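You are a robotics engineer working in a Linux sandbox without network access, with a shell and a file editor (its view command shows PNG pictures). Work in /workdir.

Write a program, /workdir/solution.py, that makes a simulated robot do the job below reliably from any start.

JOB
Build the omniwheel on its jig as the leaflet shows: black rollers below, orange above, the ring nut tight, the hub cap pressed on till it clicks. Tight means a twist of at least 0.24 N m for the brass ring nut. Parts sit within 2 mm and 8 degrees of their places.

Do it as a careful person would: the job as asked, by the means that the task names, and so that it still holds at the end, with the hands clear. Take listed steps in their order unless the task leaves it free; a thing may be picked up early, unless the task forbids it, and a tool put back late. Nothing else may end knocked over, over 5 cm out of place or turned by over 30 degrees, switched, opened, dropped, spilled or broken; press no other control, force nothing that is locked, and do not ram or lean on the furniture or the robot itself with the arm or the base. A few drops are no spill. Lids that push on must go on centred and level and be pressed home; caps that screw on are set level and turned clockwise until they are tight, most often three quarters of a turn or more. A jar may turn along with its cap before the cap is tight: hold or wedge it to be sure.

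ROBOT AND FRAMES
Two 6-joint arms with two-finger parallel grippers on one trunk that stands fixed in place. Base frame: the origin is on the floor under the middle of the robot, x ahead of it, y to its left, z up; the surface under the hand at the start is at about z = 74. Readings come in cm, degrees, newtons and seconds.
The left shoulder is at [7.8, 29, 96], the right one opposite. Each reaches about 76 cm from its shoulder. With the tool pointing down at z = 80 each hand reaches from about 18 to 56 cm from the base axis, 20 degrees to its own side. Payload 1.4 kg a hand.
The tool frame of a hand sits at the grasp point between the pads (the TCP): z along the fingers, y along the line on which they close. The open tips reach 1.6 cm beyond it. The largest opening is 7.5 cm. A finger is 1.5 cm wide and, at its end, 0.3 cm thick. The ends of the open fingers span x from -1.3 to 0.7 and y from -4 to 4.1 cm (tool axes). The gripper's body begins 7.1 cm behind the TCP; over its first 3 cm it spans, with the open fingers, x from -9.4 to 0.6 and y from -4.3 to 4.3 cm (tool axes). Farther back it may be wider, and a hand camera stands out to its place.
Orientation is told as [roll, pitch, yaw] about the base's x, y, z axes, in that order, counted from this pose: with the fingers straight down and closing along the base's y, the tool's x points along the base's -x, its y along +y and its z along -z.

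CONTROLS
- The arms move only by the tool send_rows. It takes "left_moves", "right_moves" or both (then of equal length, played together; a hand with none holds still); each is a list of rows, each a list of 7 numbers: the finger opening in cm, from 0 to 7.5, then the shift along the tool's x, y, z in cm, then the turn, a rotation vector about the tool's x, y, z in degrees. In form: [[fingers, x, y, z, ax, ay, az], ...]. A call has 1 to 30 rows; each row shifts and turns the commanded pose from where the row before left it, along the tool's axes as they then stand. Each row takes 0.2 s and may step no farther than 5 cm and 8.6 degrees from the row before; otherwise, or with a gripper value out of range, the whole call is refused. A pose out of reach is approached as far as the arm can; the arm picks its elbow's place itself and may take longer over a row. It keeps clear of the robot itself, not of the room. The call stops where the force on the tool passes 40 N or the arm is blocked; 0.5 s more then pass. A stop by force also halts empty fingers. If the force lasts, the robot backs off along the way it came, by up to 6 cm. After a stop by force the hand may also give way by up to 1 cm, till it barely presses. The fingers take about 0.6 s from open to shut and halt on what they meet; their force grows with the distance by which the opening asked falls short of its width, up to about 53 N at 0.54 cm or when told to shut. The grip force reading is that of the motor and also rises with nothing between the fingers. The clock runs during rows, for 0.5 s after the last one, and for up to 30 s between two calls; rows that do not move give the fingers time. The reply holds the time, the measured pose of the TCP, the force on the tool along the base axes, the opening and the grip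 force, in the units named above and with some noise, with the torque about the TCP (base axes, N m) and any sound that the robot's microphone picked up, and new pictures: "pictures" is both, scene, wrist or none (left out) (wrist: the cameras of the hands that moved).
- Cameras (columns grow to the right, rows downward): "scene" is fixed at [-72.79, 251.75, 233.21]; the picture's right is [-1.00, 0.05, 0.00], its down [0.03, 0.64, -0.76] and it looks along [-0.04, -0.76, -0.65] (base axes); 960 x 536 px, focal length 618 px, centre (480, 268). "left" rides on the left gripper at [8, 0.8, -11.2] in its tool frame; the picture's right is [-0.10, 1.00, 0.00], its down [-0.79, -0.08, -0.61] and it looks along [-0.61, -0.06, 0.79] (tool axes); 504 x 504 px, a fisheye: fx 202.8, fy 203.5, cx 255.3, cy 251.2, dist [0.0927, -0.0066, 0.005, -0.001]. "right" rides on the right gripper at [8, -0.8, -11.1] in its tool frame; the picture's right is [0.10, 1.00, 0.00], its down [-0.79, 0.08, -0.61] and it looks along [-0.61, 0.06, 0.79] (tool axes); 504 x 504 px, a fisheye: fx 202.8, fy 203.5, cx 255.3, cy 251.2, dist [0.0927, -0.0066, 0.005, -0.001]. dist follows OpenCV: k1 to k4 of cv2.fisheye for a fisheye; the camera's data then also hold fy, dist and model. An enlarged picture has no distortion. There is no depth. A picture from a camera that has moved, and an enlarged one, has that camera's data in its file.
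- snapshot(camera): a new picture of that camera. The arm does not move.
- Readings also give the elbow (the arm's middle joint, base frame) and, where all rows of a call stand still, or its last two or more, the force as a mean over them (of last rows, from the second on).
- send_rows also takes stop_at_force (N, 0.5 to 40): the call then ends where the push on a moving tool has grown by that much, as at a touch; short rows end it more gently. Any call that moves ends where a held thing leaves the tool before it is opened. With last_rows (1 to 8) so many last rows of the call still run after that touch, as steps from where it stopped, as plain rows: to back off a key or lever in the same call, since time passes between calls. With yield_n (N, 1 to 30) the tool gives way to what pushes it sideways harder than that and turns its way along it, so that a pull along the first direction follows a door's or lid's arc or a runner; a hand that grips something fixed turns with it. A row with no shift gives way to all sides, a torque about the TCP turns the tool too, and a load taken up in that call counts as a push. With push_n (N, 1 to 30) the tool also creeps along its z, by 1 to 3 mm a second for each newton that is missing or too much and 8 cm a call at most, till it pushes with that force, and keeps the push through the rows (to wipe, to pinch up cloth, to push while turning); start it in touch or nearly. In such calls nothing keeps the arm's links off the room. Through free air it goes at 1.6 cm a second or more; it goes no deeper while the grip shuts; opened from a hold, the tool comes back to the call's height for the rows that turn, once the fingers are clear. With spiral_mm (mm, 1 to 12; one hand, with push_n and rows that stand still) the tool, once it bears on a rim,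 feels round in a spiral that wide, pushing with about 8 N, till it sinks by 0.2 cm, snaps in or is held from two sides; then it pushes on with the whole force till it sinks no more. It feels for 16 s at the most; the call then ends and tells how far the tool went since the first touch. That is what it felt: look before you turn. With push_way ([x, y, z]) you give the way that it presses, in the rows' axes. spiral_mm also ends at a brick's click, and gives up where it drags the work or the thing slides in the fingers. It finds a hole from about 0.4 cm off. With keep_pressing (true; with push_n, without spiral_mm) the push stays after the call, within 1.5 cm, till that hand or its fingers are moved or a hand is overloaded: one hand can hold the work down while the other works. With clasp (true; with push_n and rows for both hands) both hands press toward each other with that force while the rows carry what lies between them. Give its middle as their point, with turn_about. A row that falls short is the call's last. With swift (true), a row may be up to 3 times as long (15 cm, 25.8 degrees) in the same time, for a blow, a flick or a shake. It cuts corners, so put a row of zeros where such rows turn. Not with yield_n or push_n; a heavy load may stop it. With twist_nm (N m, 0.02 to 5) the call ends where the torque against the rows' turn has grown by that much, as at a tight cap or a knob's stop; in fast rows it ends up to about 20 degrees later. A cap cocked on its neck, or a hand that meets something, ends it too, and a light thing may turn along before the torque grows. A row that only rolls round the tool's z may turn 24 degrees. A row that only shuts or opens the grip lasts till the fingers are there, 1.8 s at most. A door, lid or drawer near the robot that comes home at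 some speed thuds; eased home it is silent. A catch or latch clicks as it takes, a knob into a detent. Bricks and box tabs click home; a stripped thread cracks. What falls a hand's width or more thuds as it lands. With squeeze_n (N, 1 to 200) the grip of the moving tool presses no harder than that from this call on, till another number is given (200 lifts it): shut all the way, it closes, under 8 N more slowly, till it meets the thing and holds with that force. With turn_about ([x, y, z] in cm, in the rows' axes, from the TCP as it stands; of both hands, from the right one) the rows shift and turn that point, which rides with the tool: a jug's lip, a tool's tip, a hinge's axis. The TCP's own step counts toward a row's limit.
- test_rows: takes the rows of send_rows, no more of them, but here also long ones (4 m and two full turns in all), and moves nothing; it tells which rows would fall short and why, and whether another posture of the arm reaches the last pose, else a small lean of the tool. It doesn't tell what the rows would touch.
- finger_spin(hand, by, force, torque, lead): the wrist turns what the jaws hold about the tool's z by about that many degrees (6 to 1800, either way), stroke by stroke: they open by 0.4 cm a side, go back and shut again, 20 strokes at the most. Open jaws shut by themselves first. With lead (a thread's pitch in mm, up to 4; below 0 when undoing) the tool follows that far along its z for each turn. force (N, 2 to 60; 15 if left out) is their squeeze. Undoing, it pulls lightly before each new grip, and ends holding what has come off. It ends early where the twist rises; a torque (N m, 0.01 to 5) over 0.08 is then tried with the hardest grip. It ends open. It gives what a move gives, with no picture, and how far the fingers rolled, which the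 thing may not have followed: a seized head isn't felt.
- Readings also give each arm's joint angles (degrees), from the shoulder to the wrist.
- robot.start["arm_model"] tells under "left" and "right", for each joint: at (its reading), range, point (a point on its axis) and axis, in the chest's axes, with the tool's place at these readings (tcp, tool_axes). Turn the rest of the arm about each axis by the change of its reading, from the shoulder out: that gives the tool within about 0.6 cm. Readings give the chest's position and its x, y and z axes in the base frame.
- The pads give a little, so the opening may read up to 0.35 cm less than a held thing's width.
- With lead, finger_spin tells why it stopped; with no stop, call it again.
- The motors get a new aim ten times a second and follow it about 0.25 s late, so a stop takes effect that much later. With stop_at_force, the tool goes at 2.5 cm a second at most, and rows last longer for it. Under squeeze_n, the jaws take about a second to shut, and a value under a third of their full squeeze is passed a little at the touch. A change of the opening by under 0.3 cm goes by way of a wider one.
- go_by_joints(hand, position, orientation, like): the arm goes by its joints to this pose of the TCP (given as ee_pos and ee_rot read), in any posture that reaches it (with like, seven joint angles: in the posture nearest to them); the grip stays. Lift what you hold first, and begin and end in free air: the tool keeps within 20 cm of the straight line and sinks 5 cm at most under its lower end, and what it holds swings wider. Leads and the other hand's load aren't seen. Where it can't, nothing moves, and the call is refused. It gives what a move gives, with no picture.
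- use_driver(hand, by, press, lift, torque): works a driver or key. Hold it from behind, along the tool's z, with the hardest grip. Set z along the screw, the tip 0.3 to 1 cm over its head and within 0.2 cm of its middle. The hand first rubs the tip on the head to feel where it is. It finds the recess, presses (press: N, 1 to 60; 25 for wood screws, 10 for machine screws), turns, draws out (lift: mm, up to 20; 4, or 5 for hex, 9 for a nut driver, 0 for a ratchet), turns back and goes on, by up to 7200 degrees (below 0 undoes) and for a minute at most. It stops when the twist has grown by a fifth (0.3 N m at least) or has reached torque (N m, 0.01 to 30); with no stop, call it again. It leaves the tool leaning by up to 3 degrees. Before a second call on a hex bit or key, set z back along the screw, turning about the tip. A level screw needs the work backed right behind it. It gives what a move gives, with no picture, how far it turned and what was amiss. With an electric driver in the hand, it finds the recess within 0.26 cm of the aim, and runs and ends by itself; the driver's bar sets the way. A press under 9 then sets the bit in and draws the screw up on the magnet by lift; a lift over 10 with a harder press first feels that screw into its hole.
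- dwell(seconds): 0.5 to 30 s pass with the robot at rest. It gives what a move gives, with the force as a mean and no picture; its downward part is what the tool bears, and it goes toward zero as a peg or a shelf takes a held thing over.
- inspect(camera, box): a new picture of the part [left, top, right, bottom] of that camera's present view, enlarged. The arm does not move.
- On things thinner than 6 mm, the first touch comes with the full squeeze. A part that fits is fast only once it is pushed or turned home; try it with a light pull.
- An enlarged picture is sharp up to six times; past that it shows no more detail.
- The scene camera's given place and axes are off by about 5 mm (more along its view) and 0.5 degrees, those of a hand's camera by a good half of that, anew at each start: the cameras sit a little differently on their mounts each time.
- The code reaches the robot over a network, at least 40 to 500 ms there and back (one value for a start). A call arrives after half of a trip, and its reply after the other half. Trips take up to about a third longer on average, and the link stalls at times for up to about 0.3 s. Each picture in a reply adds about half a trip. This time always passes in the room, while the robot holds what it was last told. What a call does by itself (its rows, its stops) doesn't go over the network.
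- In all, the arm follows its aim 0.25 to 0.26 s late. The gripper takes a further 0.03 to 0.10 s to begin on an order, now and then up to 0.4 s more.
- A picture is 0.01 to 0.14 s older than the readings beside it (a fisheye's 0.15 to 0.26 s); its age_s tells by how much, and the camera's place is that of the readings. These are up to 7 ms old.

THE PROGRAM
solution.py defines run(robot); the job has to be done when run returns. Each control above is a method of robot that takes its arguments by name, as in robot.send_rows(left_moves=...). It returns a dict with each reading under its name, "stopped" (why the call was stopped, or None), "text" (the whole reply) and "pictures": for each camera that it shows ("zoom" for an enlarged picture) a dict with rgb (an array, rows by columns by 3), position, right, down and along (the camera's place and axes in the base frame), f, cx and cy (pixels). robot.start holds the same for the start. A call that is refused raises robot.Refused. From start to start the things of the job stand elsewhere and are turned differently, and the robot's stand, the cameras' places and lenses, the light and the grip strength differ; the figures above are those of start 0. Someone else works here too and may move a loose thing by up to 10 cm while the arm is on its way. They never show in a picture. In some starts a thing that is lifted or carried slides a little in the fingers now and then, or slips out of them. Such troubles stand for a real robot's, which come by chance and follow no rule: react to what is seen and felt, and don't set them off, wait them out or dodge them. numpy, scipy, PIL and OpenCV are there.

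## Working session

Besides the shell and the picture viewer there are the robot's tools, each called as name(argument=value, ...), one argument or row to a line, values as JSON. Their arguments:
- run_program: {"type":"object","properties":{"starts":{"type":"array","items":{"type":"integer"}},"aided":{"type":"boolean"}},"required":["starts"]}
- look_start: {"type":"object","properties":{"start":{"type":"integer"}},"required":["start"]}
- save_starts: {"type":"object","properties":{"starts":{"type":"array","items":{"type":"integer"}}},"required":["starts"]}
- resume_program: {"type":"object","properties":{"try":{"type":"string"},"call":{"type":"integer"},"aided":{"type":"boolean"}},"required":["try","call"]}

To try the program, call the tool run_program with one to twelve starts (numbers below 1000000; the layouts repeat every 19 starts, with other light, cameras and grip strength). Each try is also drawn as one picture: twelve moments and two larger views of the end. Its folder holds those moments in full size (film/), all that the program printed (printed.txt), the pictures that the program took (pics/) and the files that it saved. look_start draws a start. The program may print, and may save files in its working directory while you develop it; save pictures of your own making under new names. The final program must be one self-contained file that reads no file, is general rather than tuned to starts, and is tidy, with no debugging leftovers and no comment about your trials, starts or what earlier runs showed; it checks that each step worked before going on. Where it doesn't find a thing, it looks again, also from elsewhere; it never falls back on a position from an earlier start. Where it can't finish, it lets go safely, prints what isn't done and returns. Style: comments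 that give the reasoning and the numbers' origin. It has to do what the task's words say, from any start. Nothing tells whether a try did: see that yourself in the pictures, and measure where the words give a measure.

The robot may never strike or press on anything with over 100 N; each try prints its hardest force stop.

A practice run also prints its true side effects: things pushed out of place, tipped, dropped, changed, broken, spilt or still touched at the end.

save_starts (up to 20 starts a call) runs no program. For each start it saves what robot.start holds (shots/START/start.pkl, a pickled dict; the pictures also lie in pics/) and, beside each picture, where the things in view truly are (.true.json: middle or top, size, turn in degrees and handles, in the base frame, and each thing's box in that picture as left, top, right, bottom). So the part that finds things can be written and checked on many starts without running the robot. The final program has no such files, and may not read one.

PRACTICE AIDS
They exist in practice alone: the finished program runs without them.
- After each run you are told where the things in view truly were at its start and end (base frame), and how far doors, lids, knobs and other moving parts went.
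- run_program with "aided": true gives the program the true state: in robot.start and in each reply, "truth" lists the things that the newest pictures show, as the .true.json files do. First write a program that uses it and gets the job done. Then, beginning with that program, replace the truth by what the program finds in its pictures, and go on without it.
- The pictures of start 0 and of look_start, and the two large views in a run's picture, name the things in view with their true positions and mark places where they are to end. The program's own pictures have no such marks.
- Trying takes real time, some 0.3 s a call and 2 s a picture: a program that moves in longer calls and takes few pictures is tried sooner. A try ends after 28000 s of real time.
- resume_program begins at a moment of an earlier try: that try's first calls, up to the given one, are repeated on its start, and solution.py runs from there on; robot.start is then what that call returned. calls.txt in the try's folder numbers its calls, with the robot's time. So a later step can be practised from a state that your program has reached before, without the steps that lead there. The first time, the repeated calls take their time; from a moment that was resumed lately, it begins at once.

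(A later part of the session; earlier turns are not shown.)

```bash
cd /workdir && ls && wc -l src/*.py && cat src/a_geometry.py src/b_shapes.py
```

```text
base.py
dev_head.py
dev_run.py
dims.py
ed.py
lib.py
mont.py
my
pics
runs
shots
solution.py
src
start0
t1.py
t10.py
t11.py
t12.py
t13.py
t14.py
t15.py
t16.py
t17.py
t18.py
t19.py
t2.py
t20.py
t21.py
t22.py
t23.py
t24.py
t3.py
t4.py
t5.py
t6.py
t7.py
t8.py
t9.py
x1.py
x2.py
x3.py
x4.py
x5.py
   77 src/a_geometry.py
  194 src/b_shapes.py
   40 src/c_parts.py
   31 src/c_zhand.py
   85 src/c_zkinds.py
  195 src/d_vision.py
  106 src/e_colours.py
  277 src/f_arm.py
   30 src/g_cell.py
 1035 total
import cv2
import numpy as np
from scipy.spatial.transform import Rotation

TABLE_Z = 74.0


# ---------------------------------------------------------------- poses (4 x 4, cm, degrees)

def shift(x=0.0, y=0.0, z=0.0):
    pose = np.eye(4)
    pose[:3, 3] = x, y, z
    return pose


def _turn(i, j, degrees):
    pose = np.eye(4)
    c, s = np.cos(np.radians(degrees)), np.sin(np.radians(degrees))
    pose[i, i], pose[i, j], pose[j, i], pose[j, j] = c, -s, s, c
    return pose


def rx(degrees):
    return _turn(1, 2, degrees)


def ry(degrees):
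    return _turn(2, 0, degrees)


def rz(degrees):
    return _turn(0, 1, degrees)


def inv(pose):
    out = np.eye(4)
    out[:3, :3] = pose[:3, :3].T
    out[:3, 3] = -pose[:3, 3] @ pose[:3, :3]
    return out


def apply(pose, points):
    return np.asarray(points, float) @ pose[:3, :3].T + pose[:3, 3]


def nudged(pose, step):
    """The pose shifted by step[:3] and turned about its own origin by step[3:], in outer axes."""
    out = pose.copy()
    out[:3, :3] = cv2.Rodrigues(np.radians(np.asarray(step[3:], float)))[0] @ pose[:3, :3]
    out[:3, 3] += step[:3]
    return out


def difference(start, goal):
    """The step for which nudged(start, step) is the goal."""
    turn = Rotation.from_matrix(goal[:3, :3] @ start[:3, :3].T).as_rotvec(degrees=True)
    return np.r_[goal[:3, 3] - start[:3, 3], turn]


def norm(vectors):
    return np.linalg.norm(vectors, axis=-1)


def unit(vectors):
    return vectors / np.maximum(norm(vectors), 1e-9)[..., None]


def yaw_of(pose):
    return np.degrees(np.arctan2(pose[1, 0], pose[0, 0]))


def tilt_of(pose):
    return np.degrees(np.arccos(np.clip(pose[2, 2], -1, 1)))


def wrapped(angle, period=360.0):
    return (angle + period / 2) % period - period / 2


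# ---------------------------------------------------------------- solid models

EDGE_STEP = 0.1     # spacing of the points on a model's edges


class Section:
    """A flat figure (first loop: outline, further loops: holes) with a table of distances."""
    CELL, BORDER = 0.02, 1.5

    def __init__(self, loops):
        self.low = loops[0].min(0) - self.BORDER
        size = ((loops[0].max(0) + self.BORDER - self.low) / self.CELL).astype(int) + 1
        mask = np.zeros(size[::-1], np.uint8)
        cv2.fillPoly(mask, [np.int32((loop - self.low) / self.CELL * 16) for loop in loops], 1, shift=4)
        self.table = self.CELL * (cv2.distanceTransform(1 - mask, cv2.DIST_L2, 5)
                                  - cv2.distanceTransform(mask, cv2.DIST_L2, 5) + 0.5)

    def distance(self, u, v):
        rows, columns = self.table.shape
        column = np.clip((u - self.low[0]) / self.CELL + 0.5, 0, columns - 1).astype(int)
        row = np.clip((v - self.low[1]) / self.CELL + 0.5, 0, rows - 1).astype(int)
        return self.table[row, column]


def along_path(corners):
    """Evenly spaced points on a chain of straight lines: rows of place and direction."""
    legs = np.diff(corners, axis=0)
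    ends = np.r_[0, np.cumsum(norm(legs))]
    count = max(1, round(ends[-1] / EDGE_STEP))
    way = (np.arange(count) + 0.5) * ends[-1] / count
    leg = np.searchsorted(ends, way) - 1
    directions = unit(legs)[leg]
    return np.c_[corners[leg] + directions * (way - ends[leg])[:, None], directions]


def around_loop(loop, z):
    return along_path(np.c_[np.r_[loop, loop[:1]], np.full(len(loop) + 1, z)])


def polar(radius, degrees):
    angles = np.radians(degrees)
    return radius * np.c_[np.cos(angles), np.sin(angles)]


def circle(radius):
    return polar(radius, np.arange(0, 360, 5))


def hexagon(across_flats):
    """Two of its flats face along x."""
    return polar(across_flats / np.sqrt(3), np.arange(30, 360, 60))


def rectangle(x0, x1, y0, y1):
    return np.array([[x0, y0], [x1, y0], [x1, y1], [x0, y1]], float)


class Prism:
    """A flat figure drawn out along z."""

    def __init__(self, loops, bottom, top, frame=np.eye(4)):
        self.section, self.bottom, self.top, self.frame = Section(loops), bottom, top, frame
        edges = [around_loop(loop, z) for loop in loops for z in (bottom, top)]
        for loop in loops:
            sides = unit(loop - np.roll(loop, 1, 0))
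            sharp = (sides * np.roll(sides, -1, 0)).sum(1) < 0.8
            edges += [along_path(np.array([[x, y, bottom], [x, y, top]])) for x, y in loop[sharp]]
        self.edges = np.vstack(edges)

    def distance(self, points):
        x, y, z = np.moveaxis(points, -1, 0)
        return np.maximum(self.section.distance(x, y), np.maximum(self.bottom - z, z - self.top))

    def outline(self, eye):
        return np.zeros((0, 6))


class Turned:
    """A body of revolution about z, from its outer profile of (radius, z) and its bore's radius."""

    def __init__(self, profile, bore=0.0, frame=np.eye(4)):
        profile = np.array(profile, float)
        self.frame = frame
        (first, bottom), (last, top) = profile[0], profile[-1]
        inner = bore or -1.0
        self.section = Section([np.r_[profile, [[inner, top], [inner, bottom]]]])
        rings = [(first, bottom), (last, top)] + ([(bore, bottom), (bore, top)] if bore else [])
        self.edges = np.vstack([around_loop(circle(radius), z) for radius, z in rings])
        self.flank = along_path(profile)

    def distance(self, points):
        x, y, z = np.moveaxis(points, -1, 0)
        return self.section.distance(np.hypot(x, y), z)

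    def outline(self, eye):
        """Where the lines of sight from the eye graze the flank."""
        r, z, dr, dz = self.flank.T
        cosine = (r + dr / dz * (eye[2] - z)) / max(np.hypot(eye[0], eye[1]), 1e-6)
        grazed = np.abs(cosine) < 0.9
        sides = []
        for sign in (-1, 1):
            angle = np.arctan2(eye[1], eye[0]) + sign * np.arccos(np.clip(cosine, -1, 1))
            c, s = np.cos(angle), np.sin(angle)
            points = np.c_[r * c, r * s, z]
            directions = unit(np.cross(np.c_[dz * c, dz * s, -dr], eye - points))
            sides.append(np.c_[points, directions][grazed])
        return np.vstack(sides)


class Lofted:
    """A body whose cross-sections are rectangles, from rows of (z, x0, x1, y0, y1) with rising z."""

    def __init__(self, sections, frame=np.eye(4)):
        self.sections, self.frame = np.array(sections, float), frame
        rings = np.array([np.c_[rectangle(*row[1:]), np.full(4, row[0])] for row in self.sections])
        self.edges = np.vstack([along_path(rings[:, corner]) for corner in range(4)]
                               + [around_loop(rings[-1, :, :2], rings[-1, 0, 2])])

    def bounds(self, z):
        return [np.interp(z, self.sections[:, 0], column) for column in self.sections.T[1:]]

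    def distance(self, points):
        x, y, z = np.moveaxis(points, -1, 0)
        x0, x1, y0, y1 = self.bounds(z)
        return np.max([x0 - x, x - x1, y0 - y, y - y1, self.sections[0, 0] - z, z - self.sections[-1, 0]], axis=0)

    def outline(self, eye):
        return np.zeros((0, 6))

    def skin(self, heights, spacings):
        """Points round the cross-sections at these heights."""
        points = []
        for z, spacing in np.broadcast(heights, spacings):
            corners = np.c_[rectangle(*self.bounds(z)), np.full(4, z)]
            for a, b in zip(corners, np.roll(corners, 1, 0)):
                points.extend(np.linspace(a, b, int(np.ceil(norm(b - a) / spacing)), endpoint=False))
        return np.array(points)


def moved_edges(pose, edges):
    return np.c_[apply(pose, edges[:, :3]), edges[:, 3:] @ pose[:3, :3].T]


class Shape:
    """A union of solids. The unseen ones take up room, but their edges aren't looked for."""

    def __init__(self, *solids, unseen=()):
        self.solids = (*solids, *unseen)
        edges = np.vstack([moved_edges(solid.frame, solid.edges) for solid in solids])
        self.middle = (edges[:, :3].min(0) + edges[:, :3].max(0)) / 2
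        self.radius = norm(edges[:, :3] - self.middle).max()
        # Where two solids merely join, half or all of a small ring round the edge is inside.
        first = unit(np.cross(edges[:, 3:], [0.36, 0.48, 0.8]))
        second = np.cross(edges[:, 3:], first)
        ring = np.stack([edges[:, :3] + a * first + b * second for a, b in polar(0.12, np.arange(0, 360, 10))])
        buried = (self.distance(ring) < 0).mean(0)
        self.edges = edges[(np.abs(buried - 0.5) > 0.08) & (buried < 0.85)]

    def distance(self, points):
        """Signed distance from the surface; exact enough up to Section.BORDER."""
        return np.min([solid.distance(apply(inv(solid.frame), points)) for solid in self.solids], axis=0)

    def edges_from(self, eye):
        outlines = [moved_edges(solid.frame, solid.outline(apply(inv(solid.frame), eye))) for solid in self.solids]
        return np.vstack([self.edges] + outlines)


class Group:
    """Bodies that are fitted to a picture as one shape."""

    def __init__(self, bodies):
        self.bodies = bodies
        middles = np.array([apply(pose, shape.middle) for shape, pose in bodies])
        self.middle = middles.mean(0)
        self.radius = max(norm(middles - self.middle) + [shape.radius for shape, _ in bodies])

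    def distance(self, points):
        return clearance(points, self.bodies)

    def edges_from(self, eye):
        return np.vstack([moved_edges(pose, shape.edges_from(apply(inv(pose), eye))) for shape, pose in self.bodies])


def clearance(points, bodies):
    """Each point's distance from the nearest of the bodies, which are pairs of shape and pose."""
    gaps = np.full(points.shape[:-1], Section.BORDER)
    for shape, pose in bodies:
        offset = points - apply(pose, shape.middle)
        near = np.einsum("...i,...i", offset, offset) < (shape.radius + Section.BORDER) ** 2
        if near.any():
            gaps[near] = np.minimum(gaps[near], shape.distance(apply(inv(pose), points[near])))
    return gaps
```

```bash
cd /workdir && cat src/c_parts.py src/c_zhand.py src/c_zkinds.py
```

```text
# ---------------------------------------------------------------- the parts, measured in close-up pictures

DISC_RADIUS, POCKET_FLOOR, POCKET_HALF = 4.8, 2.855, 1.2
AXLE_RADIUS, SLOT_HALF, SLOT_END, SLOT_DEPTH = 4.0, 0.3, 1.68, 0.46
BORE, PIN_RADIUS = 2.25, 0.18


def star(slots, turned=0):
    """A disc's outline: six pockets, the first along x, with or without the slots for the pins."""
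    wall = [(POCKET_FLOOR, POCKET_HALF)]
    if slots:
        inner, outer = AXLE_RADIUS - SLOT_HALF, AXLE_RADIUS + SLOT_HALF
        wall += [(inner, POCKET_HALF), (inner, SLOT_END), (outer, SLOT_END), (outer, POCKET_HALF)]
    wall = np.array(wall)
    corner = np.degrees(np.arcsin(POCKET_HALF / DISC_RADIUS))
    next_wall = (wall[::-1] * [1, -1]) @ rz(60)[:2, :2].T
    sixth = np.r_[wall, polar(DISC_RADIUS, np.linspace(corner, 60 - corner, 9)), next_wall]
    return [np.vstack([sixth @ rz(turned + 60 * k)[:2, :2].T for k in range(6)]), hexagon(BORE)]


def slotted_layer(bottom, top, turned=0):
    return Prism(star(False, turned), bottom, top - SLOT_DEPTH), Prism(star(True, turned), top - SLOT_DEPTH, top)


JIG = Shape(Prism([rectangle(-5, 5, -5.5, 5.5)], 0, 0.8), Turned([(2.8, 0.8), (2.8, 2.4)]),
            Prism([circle(2.8), hexagon(3.8)], 2.4, 3.0, rz(30)))
JIG.edges = JIG.edges[(norm(JIG.edges[:, :2]) > 2.5) | (JIG.edges[:, 2] > 2.99)]    # of the socket, only the rim is crisp
GREY = Shape(*slotted_layer(0, 1.3))
WHITE = Shape(Prism(star(False), 0, 0.85), *slotted_layer(0.85, 2.15, 30))
BLUE = Shape(Prism(star(False, 30), 0, 0.9), Prism([circle(1.9), hexagon(BORE)], 0.9, 2.5))
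HUB = Shape(Prism([hexagon(3.4)], 0, 0.55), Prism([hexagon(2.2)], 0.55, 5.45), Turned([(0.77, 5.45), (0.77, 8.2), (0.65, 8.35)]))
# A roller's axis is its x. The steel pins mirror their surroundings, so only the barrel's edges are matched.
BARREL = Turned([(1 - 0.13 * (z / 1.1) ** 2, z) for z in np.linspace(-1.1, 1.1, 12)], frame=ry(90))
ROLLER = Shape(BARREL, unseen=[Turned([(PIN_RADIUS, -1.6), (PIN_RADIUS, 1.6)], frame=ry(90))])
NUT = Shape(Turned([(1.68, 0), (1.68, 0.9)], 0.835))
CAP = Shape(Turned([(1.2, 0), (1.2, 1.1), (1.04, 1.28)]))
RACK = Shape(Prism([rectangle(-5.6, 5.6, -7.2, 7.2)], 0, 0.4),
             *[Prism([rectangle(x - 0.2, x + 0.2, -6, 6)], 0.4, 1.1) for x in (-4.3, -1.5, 1.5, 4.3)])


# ---------------------------------------------------------------- the hand, in its tool frame

DOWN = np.diag([-1.0, 1.0, -1.0, 1.0])      # the tool with roll, pitch and yaw at zero
TIP = 1.6
# A finger with its pad at y = 0, fitted to the hand cameras' pictures: a wedge whose back slopes by 41 degrees.
FINGER_SOLID = Lofted([(-5.4, -6.52, 0.6, 0.32, 2.505), (-0.98, -2.85, 0.6, 0.069, 0.717), (TIP, -0.62, 0.6, 0, 0.277)])
FINGER_ROOT = Lofted([(-8.0, -9.4, 0.7, 0.3, 2.9), (-6.2, -9.4, 0.7, 0.3, 2.9), (-5.4, -6.5, 0.6, 0.3, 2.5)])
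FINGER = Shape(FINGER_SOLID, unseen=[FINGER_ROOT])
PALM = Shape(Lofted([(-11, -9.4, 0.9, -4.5, 4.5), (-6.9, -9.4, 0.9, -4.5, 4.5)]),      # the gripper's body
             Lofted([(-27, -7.8, -1.0, -3.4, 3.4), (-11, -7.8, -1.0, -3.4, 3.4)]))     # the wrist
CAMERA_BOX = Shape(Lofted([(-15, -1, 10.2, -2.6, 2.6), (-12, 5.5, 10.5, -2.6, 2.6), (-9.8, 8, 9.7, -2.6, 2.6)]))
FINGER_SKIN = np.r_[FINGER_SOLID.skin([TIP, 1.3, 0.9, 0.5, 0, -0.5, -1, -1.8, -2.7, -3.6, -4.5],
                                      [0.25, 0.3, 0.4, 0.5, 0.5, 0.6, 0.7, 0.9, 1, 1, 1]),
                    FINGER_ROOT.skin([-5.4, -6.2, -8], 1.2)]
PALM_SKIN = np.r_[PALM.solids[0].skin([-6.9, -9, -11], 1.5), PALM.solids[1].skin(np.arange(-27, -11, 2.6), 2.3),
                  [(x, y, -6.9) for x in np.arange(-8, 0.5, 1.2) for y in (-1.2, 0, 1.2)],
                  CAMERA_BOX.solids[0].skin([-15, -13.5, -12, -11, -9.8], 1.8)]
MIRROR = np.diag([1.0, -1.0, 1.0, 1.0])
OPEN_FINGERS = Shape(*[Lofted(FINGER_SOLID.sections, side @ shift(y=7.5 / 2)) for side in (np.eye(4), MIRROR)])


def hand_bodies(tool, gap):
    """The parts of a hand that can stand in its own camera's view."""
    return [(FINGER, tool @ shift(y=gap / 2)), (FINGER, tool @ MIRROR @ shift(y=gap / 2)), (PALM, tool)]


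def finger_skin(gap):
    one = FINGER_SKIN + [0, gap / 2, 0]
    return np.r_[one, one * [1, -1, 1]]


# ---------------------------------------------------------------- how each kind of thing is found, held and fitted

PAD_OUTLINE = along_path(np.array([[0.6, 0, -1], [0.6, 0, TIP], [-0.62, 0, TIP], [-2.85, 0, -1]]))[:, :3]


class Grip:
    """A way to hold a part: the tool's pose in the part's frame, and the width between the pads."""

    def __init__(self, tool, width, cost=0.0):
        self.tool, self.width, self.cost = tool, width, cost


def pitched_grips(point, yaws, depth, width, cost=0.0, pitches=(-30, -15, 0, 10, 20, 28, 35, 42, 48, 53)):
    """Grips with a level closing line and the fingertips sunk by depth below the point, evenly on both sides of it."""
    grips = []
    for pitch in pitches:
        turn = ry(-pitch) @ DOWN
        ahead, _, up = apply(turn, PAD_OUTLINE).T
        sunk = ahead[up < up.min() + depth]
        tool = shift(-(sunk.min() + sunk.max()) / 2, 0, -up.min() - depth) @ turn
        grips += [Grip(shift(*point) @ rz(yaw) @ tool, width, cost) for yaw in yaws]
    return grips


def yaws(step, span=360):
    return np.array([rz(yaw) for yaw in np.arange(0, span, step)])


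class Look:
    """One way a thing may lie. spots: (height, radius of its colour, radius at which that colour has ended);
    poses: the turns to try in a close picture; floors: the heights of what it may lie on."""

    def __init__(self, spots, poses, floors=(0,)):
        self.spots, self.poses, self.floors = spots, poses, floors


class Kind:
    """turns: those that leave the part as it is. seats: its places in the frame of its holder, the part that takes it.
    mouth, entry: how far over its seat the close fit begins, and where it is clear of the work altogether."""

    def __init__(self, name, shape, colour, looks, count=1, turns=None, grips=(), holder=None, seats=(), mouth=0.0, entry=0.0):
        self.name, self.shape, self.colour, self.looks, self.count = name, shape, colour, looks, count
        self.turns, self.grips, self.holder, self.seats, self.mouth, self.entry = turns, grips, holder, seats, mouth, entry


SHAFT_TOP, STUD_TOP, SOCKET_DEPTH = 5.7, 8.4, 0.6
ONLY_TO_FETCH = 30      # the cost of a grip that is good for moving a part, but not for fitting it


def disc_kind(name, shape, colour, face, grips, tooth, height):
    """A disc whose seat is at this height on the hub. Pinching its nearest tooth reaches 4.6 cm farther."""
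    by_tooth = pitched_grips((*polar(4.6, [tooth])[0], face), [tooth + 180], min(face - 0.25, 1), 2.57, ONLY_TO_FETCH, (35, 42, 48))
    return Kind(name, shape, colour, [Look([(face, 4.5, 5.8)], yaws(6, 60))], 1, yaws(60), grips + by_tooth,
                WHEEL_HUB, [shift(z=height)], SHAFT_TOP - height, STUD_TOP - height)


def roller_kind(colour, holder, face, turned):
    """A roller is held round its barrel or by the ends of its pins. The fingers can't enter the disc, so
    they take it by their very tips, which lets its barrel into the pocket before they open."""
    grips = pitched_grips((0, 0, 0), [0], 0.55, 2.0) + [Grip(rz(90) @ DOWN @ shift(-0.1, 0, 0.4 - TIP), 3.2)]
    turns = np.array([rz(flip) @ rx(roll) for flip in (0, 180) for roll in range(-60, 61, 6)])
    seats = [turn @ rz(turned) @ shift(AXLE_RADIUS, 0, face - SLOT_DEPTH + PIN_RADIUS) @ rz(90) for turn in yaws(60)]
    look = Look([(1.1, 0.8, 2.2)], shift(z=1) @ yaws(12, 180), (0, 0.8, 2))
    return Kind(colour + " roller", ROLLER, colour, [look], 6, turns, grips, holder, seats, 1.2, 1.6)


FIXED_JIG = Kind("jig", JIG, "dark", [Look([(0.9, 5, 7.5)], yaws(6, 180))])
FIXED_RACK = Kind("rack", RACK, "steel", [Look([(0.5, 5.5, 8.5)], yaws(4, 180))], 2)
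WHEEL_HUB = Kind("hub", HUB, "plain", [Look([(7.6, 0.6, 2.2), (6.2, 0.6, 2.6), (0.5, 1.8, 3)], yaws(10, 60), (0, 0.8))],
                 1, yaws(60), pitched_grips((0, 0, 5.3), [90], 1.8, 2.2), FIXED_JIG,
                 [shift(z=3.0 - SOCKET_DEPTH) @ rz(30)], SOCKET_DEPTH, SOCKET_DEPTH)
GREY_DISC = disc_kind("grey disc", GREY, "grey", 1.3, pitched_grips((0, 0, 1.3), [90], 0.95, 2 * POCKET_FLOOR), 30, 0.55)
WHITE_DISC = disc_kind("white disc", WHITE, "white", 2.15, pitched_grips((0, 0, 2.15), [0], 0.95, 2 * POCKET_FLOOR), 0, 1.85)
BLUE_DISC = disc_kind("blue disc", BLUE, "blue", 0.9, pitched_grips((0, 0, 2.5), [0, 20, 40], 1.2, 3.8), 0, 4.0)
BLACK_ROLLER = roller_kind("black", GREY_DISC, 1.3, 0)
ORANGE_ROLLER = roller_kind("orange", WHITE_DISC, 2.15, 30)
RING_NUT = Kind("ring nut", NUT, "brass", [Look([(0.8, 1.6, 2.6)], yaws(360), (0, 0.8, 2))], 1, yaws(10),
                pitched_grips((0, 0, 0.9), [0], 0.68, 3.36), WHEEL_HUB, [shift(z=6.5)], 1.9, 1.9)
HUB_CAP = Kind("hub cap", CAP, "red", [Look([(1, 0.9, 2.2)], yaws(360), (0, 0.8, 2))], 1, yaws(10),
               pitched_grips((0, 0, 1.28), [0], 0.9, 2.4), WHEEL_HUB, [shift(z=7.45)], 0.95, 0.95)
LEAFLET = [WHEEL_HUB, GREY_DISC, BLACK_ROLLER, WHITE_DISC, ORANGE_ROLLER, BLUE_DISC, RING_NUT, HUB_CAP]
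# Large things are looked for first, since they hide and carry the small ones.
SEARCH_ORDER = [FIXED_RACK, WHITE_DISC, GREY_DISC, BLUE_DISC, WHEEL_HUB, RING_NUT, HUB_CAP, ORANGE_ROLLER, BLACK_ROLLER]
```

```bash
cd /workdir && cat src/d_vision.py src/e_colours.py
```

```text
# ---------------------------------------------------------------- pictures

class Camera:
    """A picture's lens at a pose (x right, y down, z ahead). hand: the bodies of the hand that carries it."""

    def __init__(self, picture, pose, hand=()):
        self.pose, self.hand = pose, list(hand)
        self.focal = np.array([picture["f"], picture.get("fy", picture["f"])])
        self.centre = np.array([picture["cx"], picture["cy"]]) - 0.5
        self.fisheye = picture.get("dist")
        self.size = np.array(picture["rgb"].shape[1::-1])

    def _bent(self, angle):
        return angle * np.polyval(np.r_[self.fisheye[::-1], 1], angle ** 2)

    def pixels(self, points):
        local = apply(inv(self.pose), points)
        if self.fisheye is None:
            return self.centre + self.focal * local[..., :2] / np.maximum(local[..., 2:], 1e-3)
        angle = np.arctan2(norm(local[..., :2]), local[..., 2])
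        return self.centre + self.focal * unit(local[..., :2]) * self._bent(np.minimum(angle, 1.6))[..., None]

    def rays(self, pixels):
        flat = (np.asarray(pixels, float) - self.centre) / self.focal
        if self.fisheye is not None:
            angles = np.linspace(0, 1.5, 300)
            flat = unit(flat) * np.tan(np.interp(norm(flat), self._bent(angles), angles))[..., None]
        return unit(np.concatenate([flat, np.ones_like(flat[..., :1])], -1)) @ self.pose[:3, :3].T

    def on_plane(self, pixels, z):
        rays, eye = self.rays(pixels), self.pose[:3, 3]
        return eye + rays * (z - eye[2]) / np.minimum(rays[..., 2:], -1e-3)

    def shows(self, pixels, border=3):
        return ((pixels > border) & (pixels < self.size - 1 - border)).all(-1)

    def facing(self, centre, offsets):
        """Points at these offsets from the centre, in the plane that faces the camera."""
        sight = unit(centre - self.pose[:3, 3])
        across = unit(np.cross(sight, self.pose[:3, 1]))
        return centre + offsets @ [across, np.cross(sight, across)]

    def scale_at(self, point):
        """Pixels per cm."""
        return self.focal[0] / norm(point - self.pose[:3, 3])


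class View(Camera):
    """A picture with its camera."""

    def __init__(self, picture, pose, hand=()):
        super().__init__(picture, pose, hand)
        self.rgb = picture["rgb"]
        self.smooth = cv2.GaussianBlur(self.rgb.astype(np.float32), (0, 0), 0.9)
        # Slopes are scaled by the brightness round about, so that edges in the shade count too.
        gain = 1 / np.sqrt(cv2.GaussianBlur(self.smooth.mean(2), (0, 0), 6) + 10)[..., None]
        self.slope_x = cv2.Sobel(self.smooth, cv2.CV_32F, 1, 0) / 8 * gain
        self.slope_y = cv2.Sobel(self.smooth, cv2.CV_32F, 0, 1) / 8 * gain

    def move(self, motion):
        self.pose = motion @ self.pose
        self.hand = [(shape, motion @ pose) for shape, pose in self.hand]

    def edge_strength(self, pixels, normals):
        """Colour change along the normals, less part of that across them. pixels: n x m x 2."""
        grid = pixels.astype(np.float32)
        dx, dy = (cv2.remap(slope, grid, None, cv2.INTER_LINEAR) for slope in (self.slope_x, self.slope_y))
        nx, ny = normals[:, None, :1], normals[:, None, 1:]
        return norm(dx * nx + dy * ny), norm(dx * ny - dy * nx)


FAINT_EDGE = 0.22   # slope at which an edge counts by half; the cameras' grain gives about 0.08
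SIGHT_STEPS = np.cumsum(np.linspace(0.08, 0.45, 44))


def edge_weight(along, across):
    square = np.maximum(along ** 2 - 3 * across ** 2, 0)
    return square / (along ** 2 + FAINT_EDGE ** 2)


def visible_edges(view, shape, pose, others=(), most=700):
    """The shape's edges (in its own frame) that neither it nor the other bodies hide."""
    eye = view.pose[:3, 3]
    edges = shape.edges_from(apply(inv(pose), eye))
    edges = edges[view.shows(view.pixels(apply(pose, edges[:, :3])))]
    if len(edges) > most:
        edges = edges[np.linspace(0, len(edges) - 1, most).astype(int)]
    points = apply(pose, edges[:, :3])
    sight = points[:, None] + unit(eye - points)[:, None] * SIGHT_STEPS[:, None]
    return edges[(clearance(sight, [(shape, pose), *view.hand, *others]) > -0.025).all(1)]


def projected(view, edges, pose):
    """Pixels of the edge points and the edges' normals in the picture."""
    edges = moved_edges(pose, edges)
    pixels = view.pixels(edges[:, :3])
    return pixels, unit(view.pixels(edges[:, :3] + 0.01 * edges[:, 3:]) - pixels)[:, ::-1] * [1, -1]


def edge_candidates(view, pixels, normals, reach):
    """For each point, offsets along its normal and a weight that is above zero at edges only."""
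    offsets = np.arange(-np.ceil(reach) - 1, np.ceil(reach) + 2)
    along, across = view.edge_strength(pixels[:, None] + normals[:, None] * offsets[:, None], normals)
    before, here, after = along[:, :-2], along[:, 1:-1], along[:, 2:]
    peak = (here > before) & (here >= after)
    fraction = np.where(peak, (after - before) / np.maximum(2 * (2 * here - before - after), 1e-9), 0)
    return offsets[1:-1] + fraction, peak * edge_weight(here, across[:, 1:-1])


class Fit:
    """A fitted pose. support: the share of the visible edges that the picture bears out."""

    def __init__(self, pose, covariance, support=0.0):
        self.pose, self.covariance, self.support = pose, covariance, support


def fit_pose(view, shape, pose, spread, others=(), reach=0.2, expected=None):
    """Draws the shape's edges onto the picture's, from a pose that is within reach cm of them.

    spread: how far the pose may lie off the expected one, as six standard deviations in the outer
    axes or as their covariance. Each model point weighs all picture edges near it, within a
    window that narrows from round to round.
    """
    expected = pose if expected is None else expected
    spread = np.asarray(spread, float)
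    covariance = spread if spread.ndim == 2 else np.diag(spread ** 2)
    prior = np.linalg.inv(covariance)
    widest = max(2.0, reach * view.scale_at(apply(pose, shape.middle)))
    for round_, window in enumerate(np.r_[np.geomspace(widest, 1.0, 7), 1.0]):
        if round_ % 3 == 0:
            edges = visible_edges(view, shape, pose, others)
            if len(edges) < 12:
                return Fit(pose, covariance)
        pixels, normals = projected(view, edges, pose)
        offsets, strengths = edge_candidates(view, pixels, normals, 3 * window)
        slopes = np.stack([((view.pixels(apply(nudged(pose, step), edges[:, :3])) - pixels) * normals).sum(1)
                           for step in 0.01 * np.eye(6)], 1) / 0.01
        step, so_far = np.zeros(6), difference(expected, pose)
        for _ in range(5):
            nearness = strengths * np.exp(-0.5 * ((offsets - (slopes @ step)[:, None]) / window) ** 2)
            # Neighbouring points err alike, so all of them together count as some thirty measurements.
            weights = nearness / (nearness.sum(1, keepdims=True) + 0.2) / window ** 2 * 30 / max(len(edges), 100)
            information = slopes.T @ (slopes * weights.sum(1, keepdims=True))
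            step = np.linalg.solve(information + prior, slopes.T @ (weights * offsets).sum(1) - prior @ so_far)
        pose = nudged(pose, step)
    return Fit(pose, np.linalg.inv(information + prior), nearness.max(1).mean())


def slide_search(view, shape, poses, reach, others=(), keep=3):
    """Slides the edges of each pose over the picture by up to reach cm; gives the best poses."""
    middle = apply(poses[0], shape.middle)
    scale = view.scale_at(middle)
    cell = max(2, round(0.1 * scale))
    span = int(reach * scale / cell) + 1
    maps = []
    for nx, ny in polar(1, np.arange(0, 180, 22.5)).astype(np.float32):
        along = norm(view.slope_x * nx + view.slope_y * ny)
        weight = edge_weight(along / 2, norm(view.slope_x * ny - view.slope_y * nx) / 2)
        small = cv2.resize(weight, None, fx=1 / cell, fy=1 / cell, interpolation=cv2.INTER_AREA)
        # Taking off the wider surroundings keeps clutter from attracting the model.
        maps.append(np.pad(cv2.GaussianBlur(small, (0, 0), 0.8) - 0.7 * cv2.GaussianBlur(small, (0, 0), 4), span + 1))
    windows = np.lib.stride_tricks.sliding_window_view(np.array(maps), (2 * span + 1,) * 2, axis=(1, 2))
    found = []
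    for pose in poses:
        edges = visible_edges(view, shape, pose, others, most=350)
        if len(edges) < 12:
            continue
        pixels, normals = projected(view, edges, pose)
        layer = np.round(np.degrees(np.arctan2(normals[:, 1], normals[:, 0])) / 22.5).astype(int) % 8
        column, row = ((pixels + 0.5) / cell).astype(int).T + 1
        score = windows[layer, row, column].mean(0)
        down, right = np.array(np.unravel_index(score.argmax(), score.shape)) - span
        middle = apply(pose, shape.middle)
        there = view.on_plane(view.pixels(middle) + cell * np.array([right, down]), middle[2])
        found.append((score.max(), shift(*(there - middle)) @ pose))
    return [pose for _, pose in sorted(found, key=lambda entry: -entry[0])[:keep]]


def best_fit(view, shape, poses, spread, reach, others=()):
    """The best supported fit that is within reach cm of one of the poses."""
    starts = slide_search(view, shape, poses, reach, others) or poses[:1]
    return max((fit_pose(view, shape, start, spread, others, 0.25) for start in starts), key=lambda fit: fit.support)


def own_pixels(view, shape, pose, others=()):
    """Rows and columns of a sample of the pixels that would show this body."""
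    middle, eye = apply(pose, shape.middle), view.pose[:3, 3]
    plane = view.facing(middle, shape.radius * np.mgrid[-1:1:22j, -1:1:22j].reshape(2, -1).T)
    sight = plane[:, None] + unit(plane - eye)[:, None] * np.arange(-shape.radius - 8, shape.radius, 0.25)[:, None]
    inside = clearance(sight, [(shape, pose)]) < -0.05
    hidden = np.cumsum(clearance(sight, [*view.hand, *others]) < 0, axis=1) > 0
    pixels = view.pixels(plane[(inside & ~hidden).any(1)])
    return tuple(np.round(pixels[view.shows(pixels)]).astype(int).T[::-1])


# ---------------------------------------------------------------- colours, and the table seen from above

TABLE_TINT = np.array([0.76, 1.0, 0.88])    # the green mat's colour, where the white disc is neutral
GRID_STEP = 0.5
GRID_X, GRID_Y = np.arange(10, 92, GRID_STEP), np.arange(-62, 62, GRID_STEP)
GRID = np.stack(np.meshgrid(GRID_X, GRID_Y, [TABLE_Z], indexing="ij"), -1)[:, :, 0]
WITHIN_REACH = (np.hypot(GRID[..., 0] - 6, np.abs(GRID[..., 1]) - 30) < 79) & (np.abs(GRID[..., 1]) < 59)
LEVELS = np.arange(0.9, 10, 1.0)            # heights over the table at which the pictures are laid together


def blurred(image, pixels):
    return cv2.GaussianBlur(image.astype(np.float32), (0, 0), pixels)


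def mat_colour(view):
    """The mat's colour in a wide picture. It stands for the light and the camera's colour cast."""
    pixels = view.pixels(GRID[24:130:2, 36:-36:2]).reshape(-1, 2)
    column, row = pixels[view.shows(pixels)].astype(int).T
    colours = view.smooth[row, column]
    return np.median(colours[(colours[:, 1] > 1.08 * colours[:, 0]) & (colours[:, 1] > 50)], axis=0)


def colour_masks(view, mat):
    """Where the picture has each of the parts' colours. The limits lie halfway between their measured values."""
    hue, saturation, value = cv2.split(cv2.cvtColor(np.float32(view.smooth / mat * TABLE_TINT), cv2.COLOR_RGB2HSV))
    hue = wrapped(hue - 150) + 150
    green = (np.abs(hue - 150) < 22) & (saturation > 0.15) & (value > 0.4)
    light = (cv2.blur(value * green, (71, 71)) + 0.01) / (cv2.blur(np.float32(green), (71, 71)) + 0.01)
    value = value / light
    plain = ~green & (saturation < 0.3)
    vivid = saturation > 0.42
    white = plain & (value > 1.15) & (saturation < 0.07)
    return {"green": green,
            "plain": plain,
            "black": plain & (value < 0.58),
            "dark": plain & (value < 0.85),
            "steel": plain & (value > 0.58),
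            "grey": plain & (value > 0.58) & ~white,
            "white": white,
            "red": vivid & (hue < 10),
            "orange": vivid & (hue >= 10) & (hue < 32),
            "brass": vivid & (hue >= 32) & (hue < 70),
            "blue": vivid & (np.abs(hue - 219) < 20)}


def outlines_of(camera, bodies):
    """A mask of the convex outlines of the bodies' solids."""
    mask = np.zeros(camera.size[::-1], np.uint8)
    for shape, pose in bodies:
        for solid in shape.solids:
            pixels = camera.pixels(apply(pose @ solid.frame, solid.edges[:, :3]))
            if camera.shows(pixels).any():
                cv2.fillConvexPoly(mask, cv2.convexHull(np.int32(pixels)), 1)
    return cv2.dilate(mask, np.ones((7, 7), np.uint8)) > 0


def open_sight(camera):
    """The part of a wide picture that is neither the hand itself nor the lens's rim."""
    mask = np.zeros(camera.size[::-1], np.uint8)
    cv2.circle(mask, tuple(int(v) for v in camera.size // 2), int(camera.size[0] * 0.478), 1, -1)
    return (mask > 0) & ~outlines_of(camera, camera.hand)


def from_above(view, masks, height):
    """The masks as they fall on the plane at this height over the table."""
    pixels = np.float32(view.pixels(GRID + [0, 0, height]))
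    return [cv2.remap(np.float32(mask), pixels, None, cv2.INTER_LINEAR) for mask in masks]


def ring_mean(image, inner, outer):
    """The mean over a ring round each place of a picture from above."""
    steps = np.arange(-int(outer / GRID_STEP), int(outer / GRID_STEP) + 1) * GRID_STEP
    radius = np.hypot(*np.meshgrid(steps, steps))
    ring = np.float32((radius >= inner) & (radius <= outer))
    return cv2.filter2D(image, -1, ring / ring.sum())


class Glance:
    """A wide picture, sorted into colours."""

    def __init__(self, view):
        self.view, self.mat, self.sight = view, mat_colour(view), open_sight(view)
        self.masks = colour_masks(view, self.mat)


def likely_places(glances, colour, look, least=0.15):
    """Where a thing of this colour and look may stand, the likeliest first.

    Laid together on a plane at the right height, the pictures agree on a patch of its colour.
    """
    scores = []
    for floor in look.floors:
        score = 1.0
        for height, inner, outer in look.spots:
            hits, seen = np.sum([from_above(glance.view, [glance.masks[colour] & glance.sight, glance.sight], floor + height)
                                 for glance in glances], axis=0)
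            share = hits / (seen + 0.5)
            score = np.minimum(score, ring_mean(share, 0, inner) - ring_mean(share, outer, outer + 1))
        scores.append(blurred(score, 0.7))
    score = np.max(scores, axis=0)
    size = 2 * round(0.75 * look.spots[0][2] / GRID_STEP) + 1
    top = (score == cv2.dilate(score, np.ones((size, size), np.uint8))) & (score > least) & WITHIN_REACH
    places = GRID[top] + np.outer(np.array(look.floors)[np.argmax(scores, axis=0)[top]], [0, 0, 1])
    return places[np.argsort(-score[top])]
```

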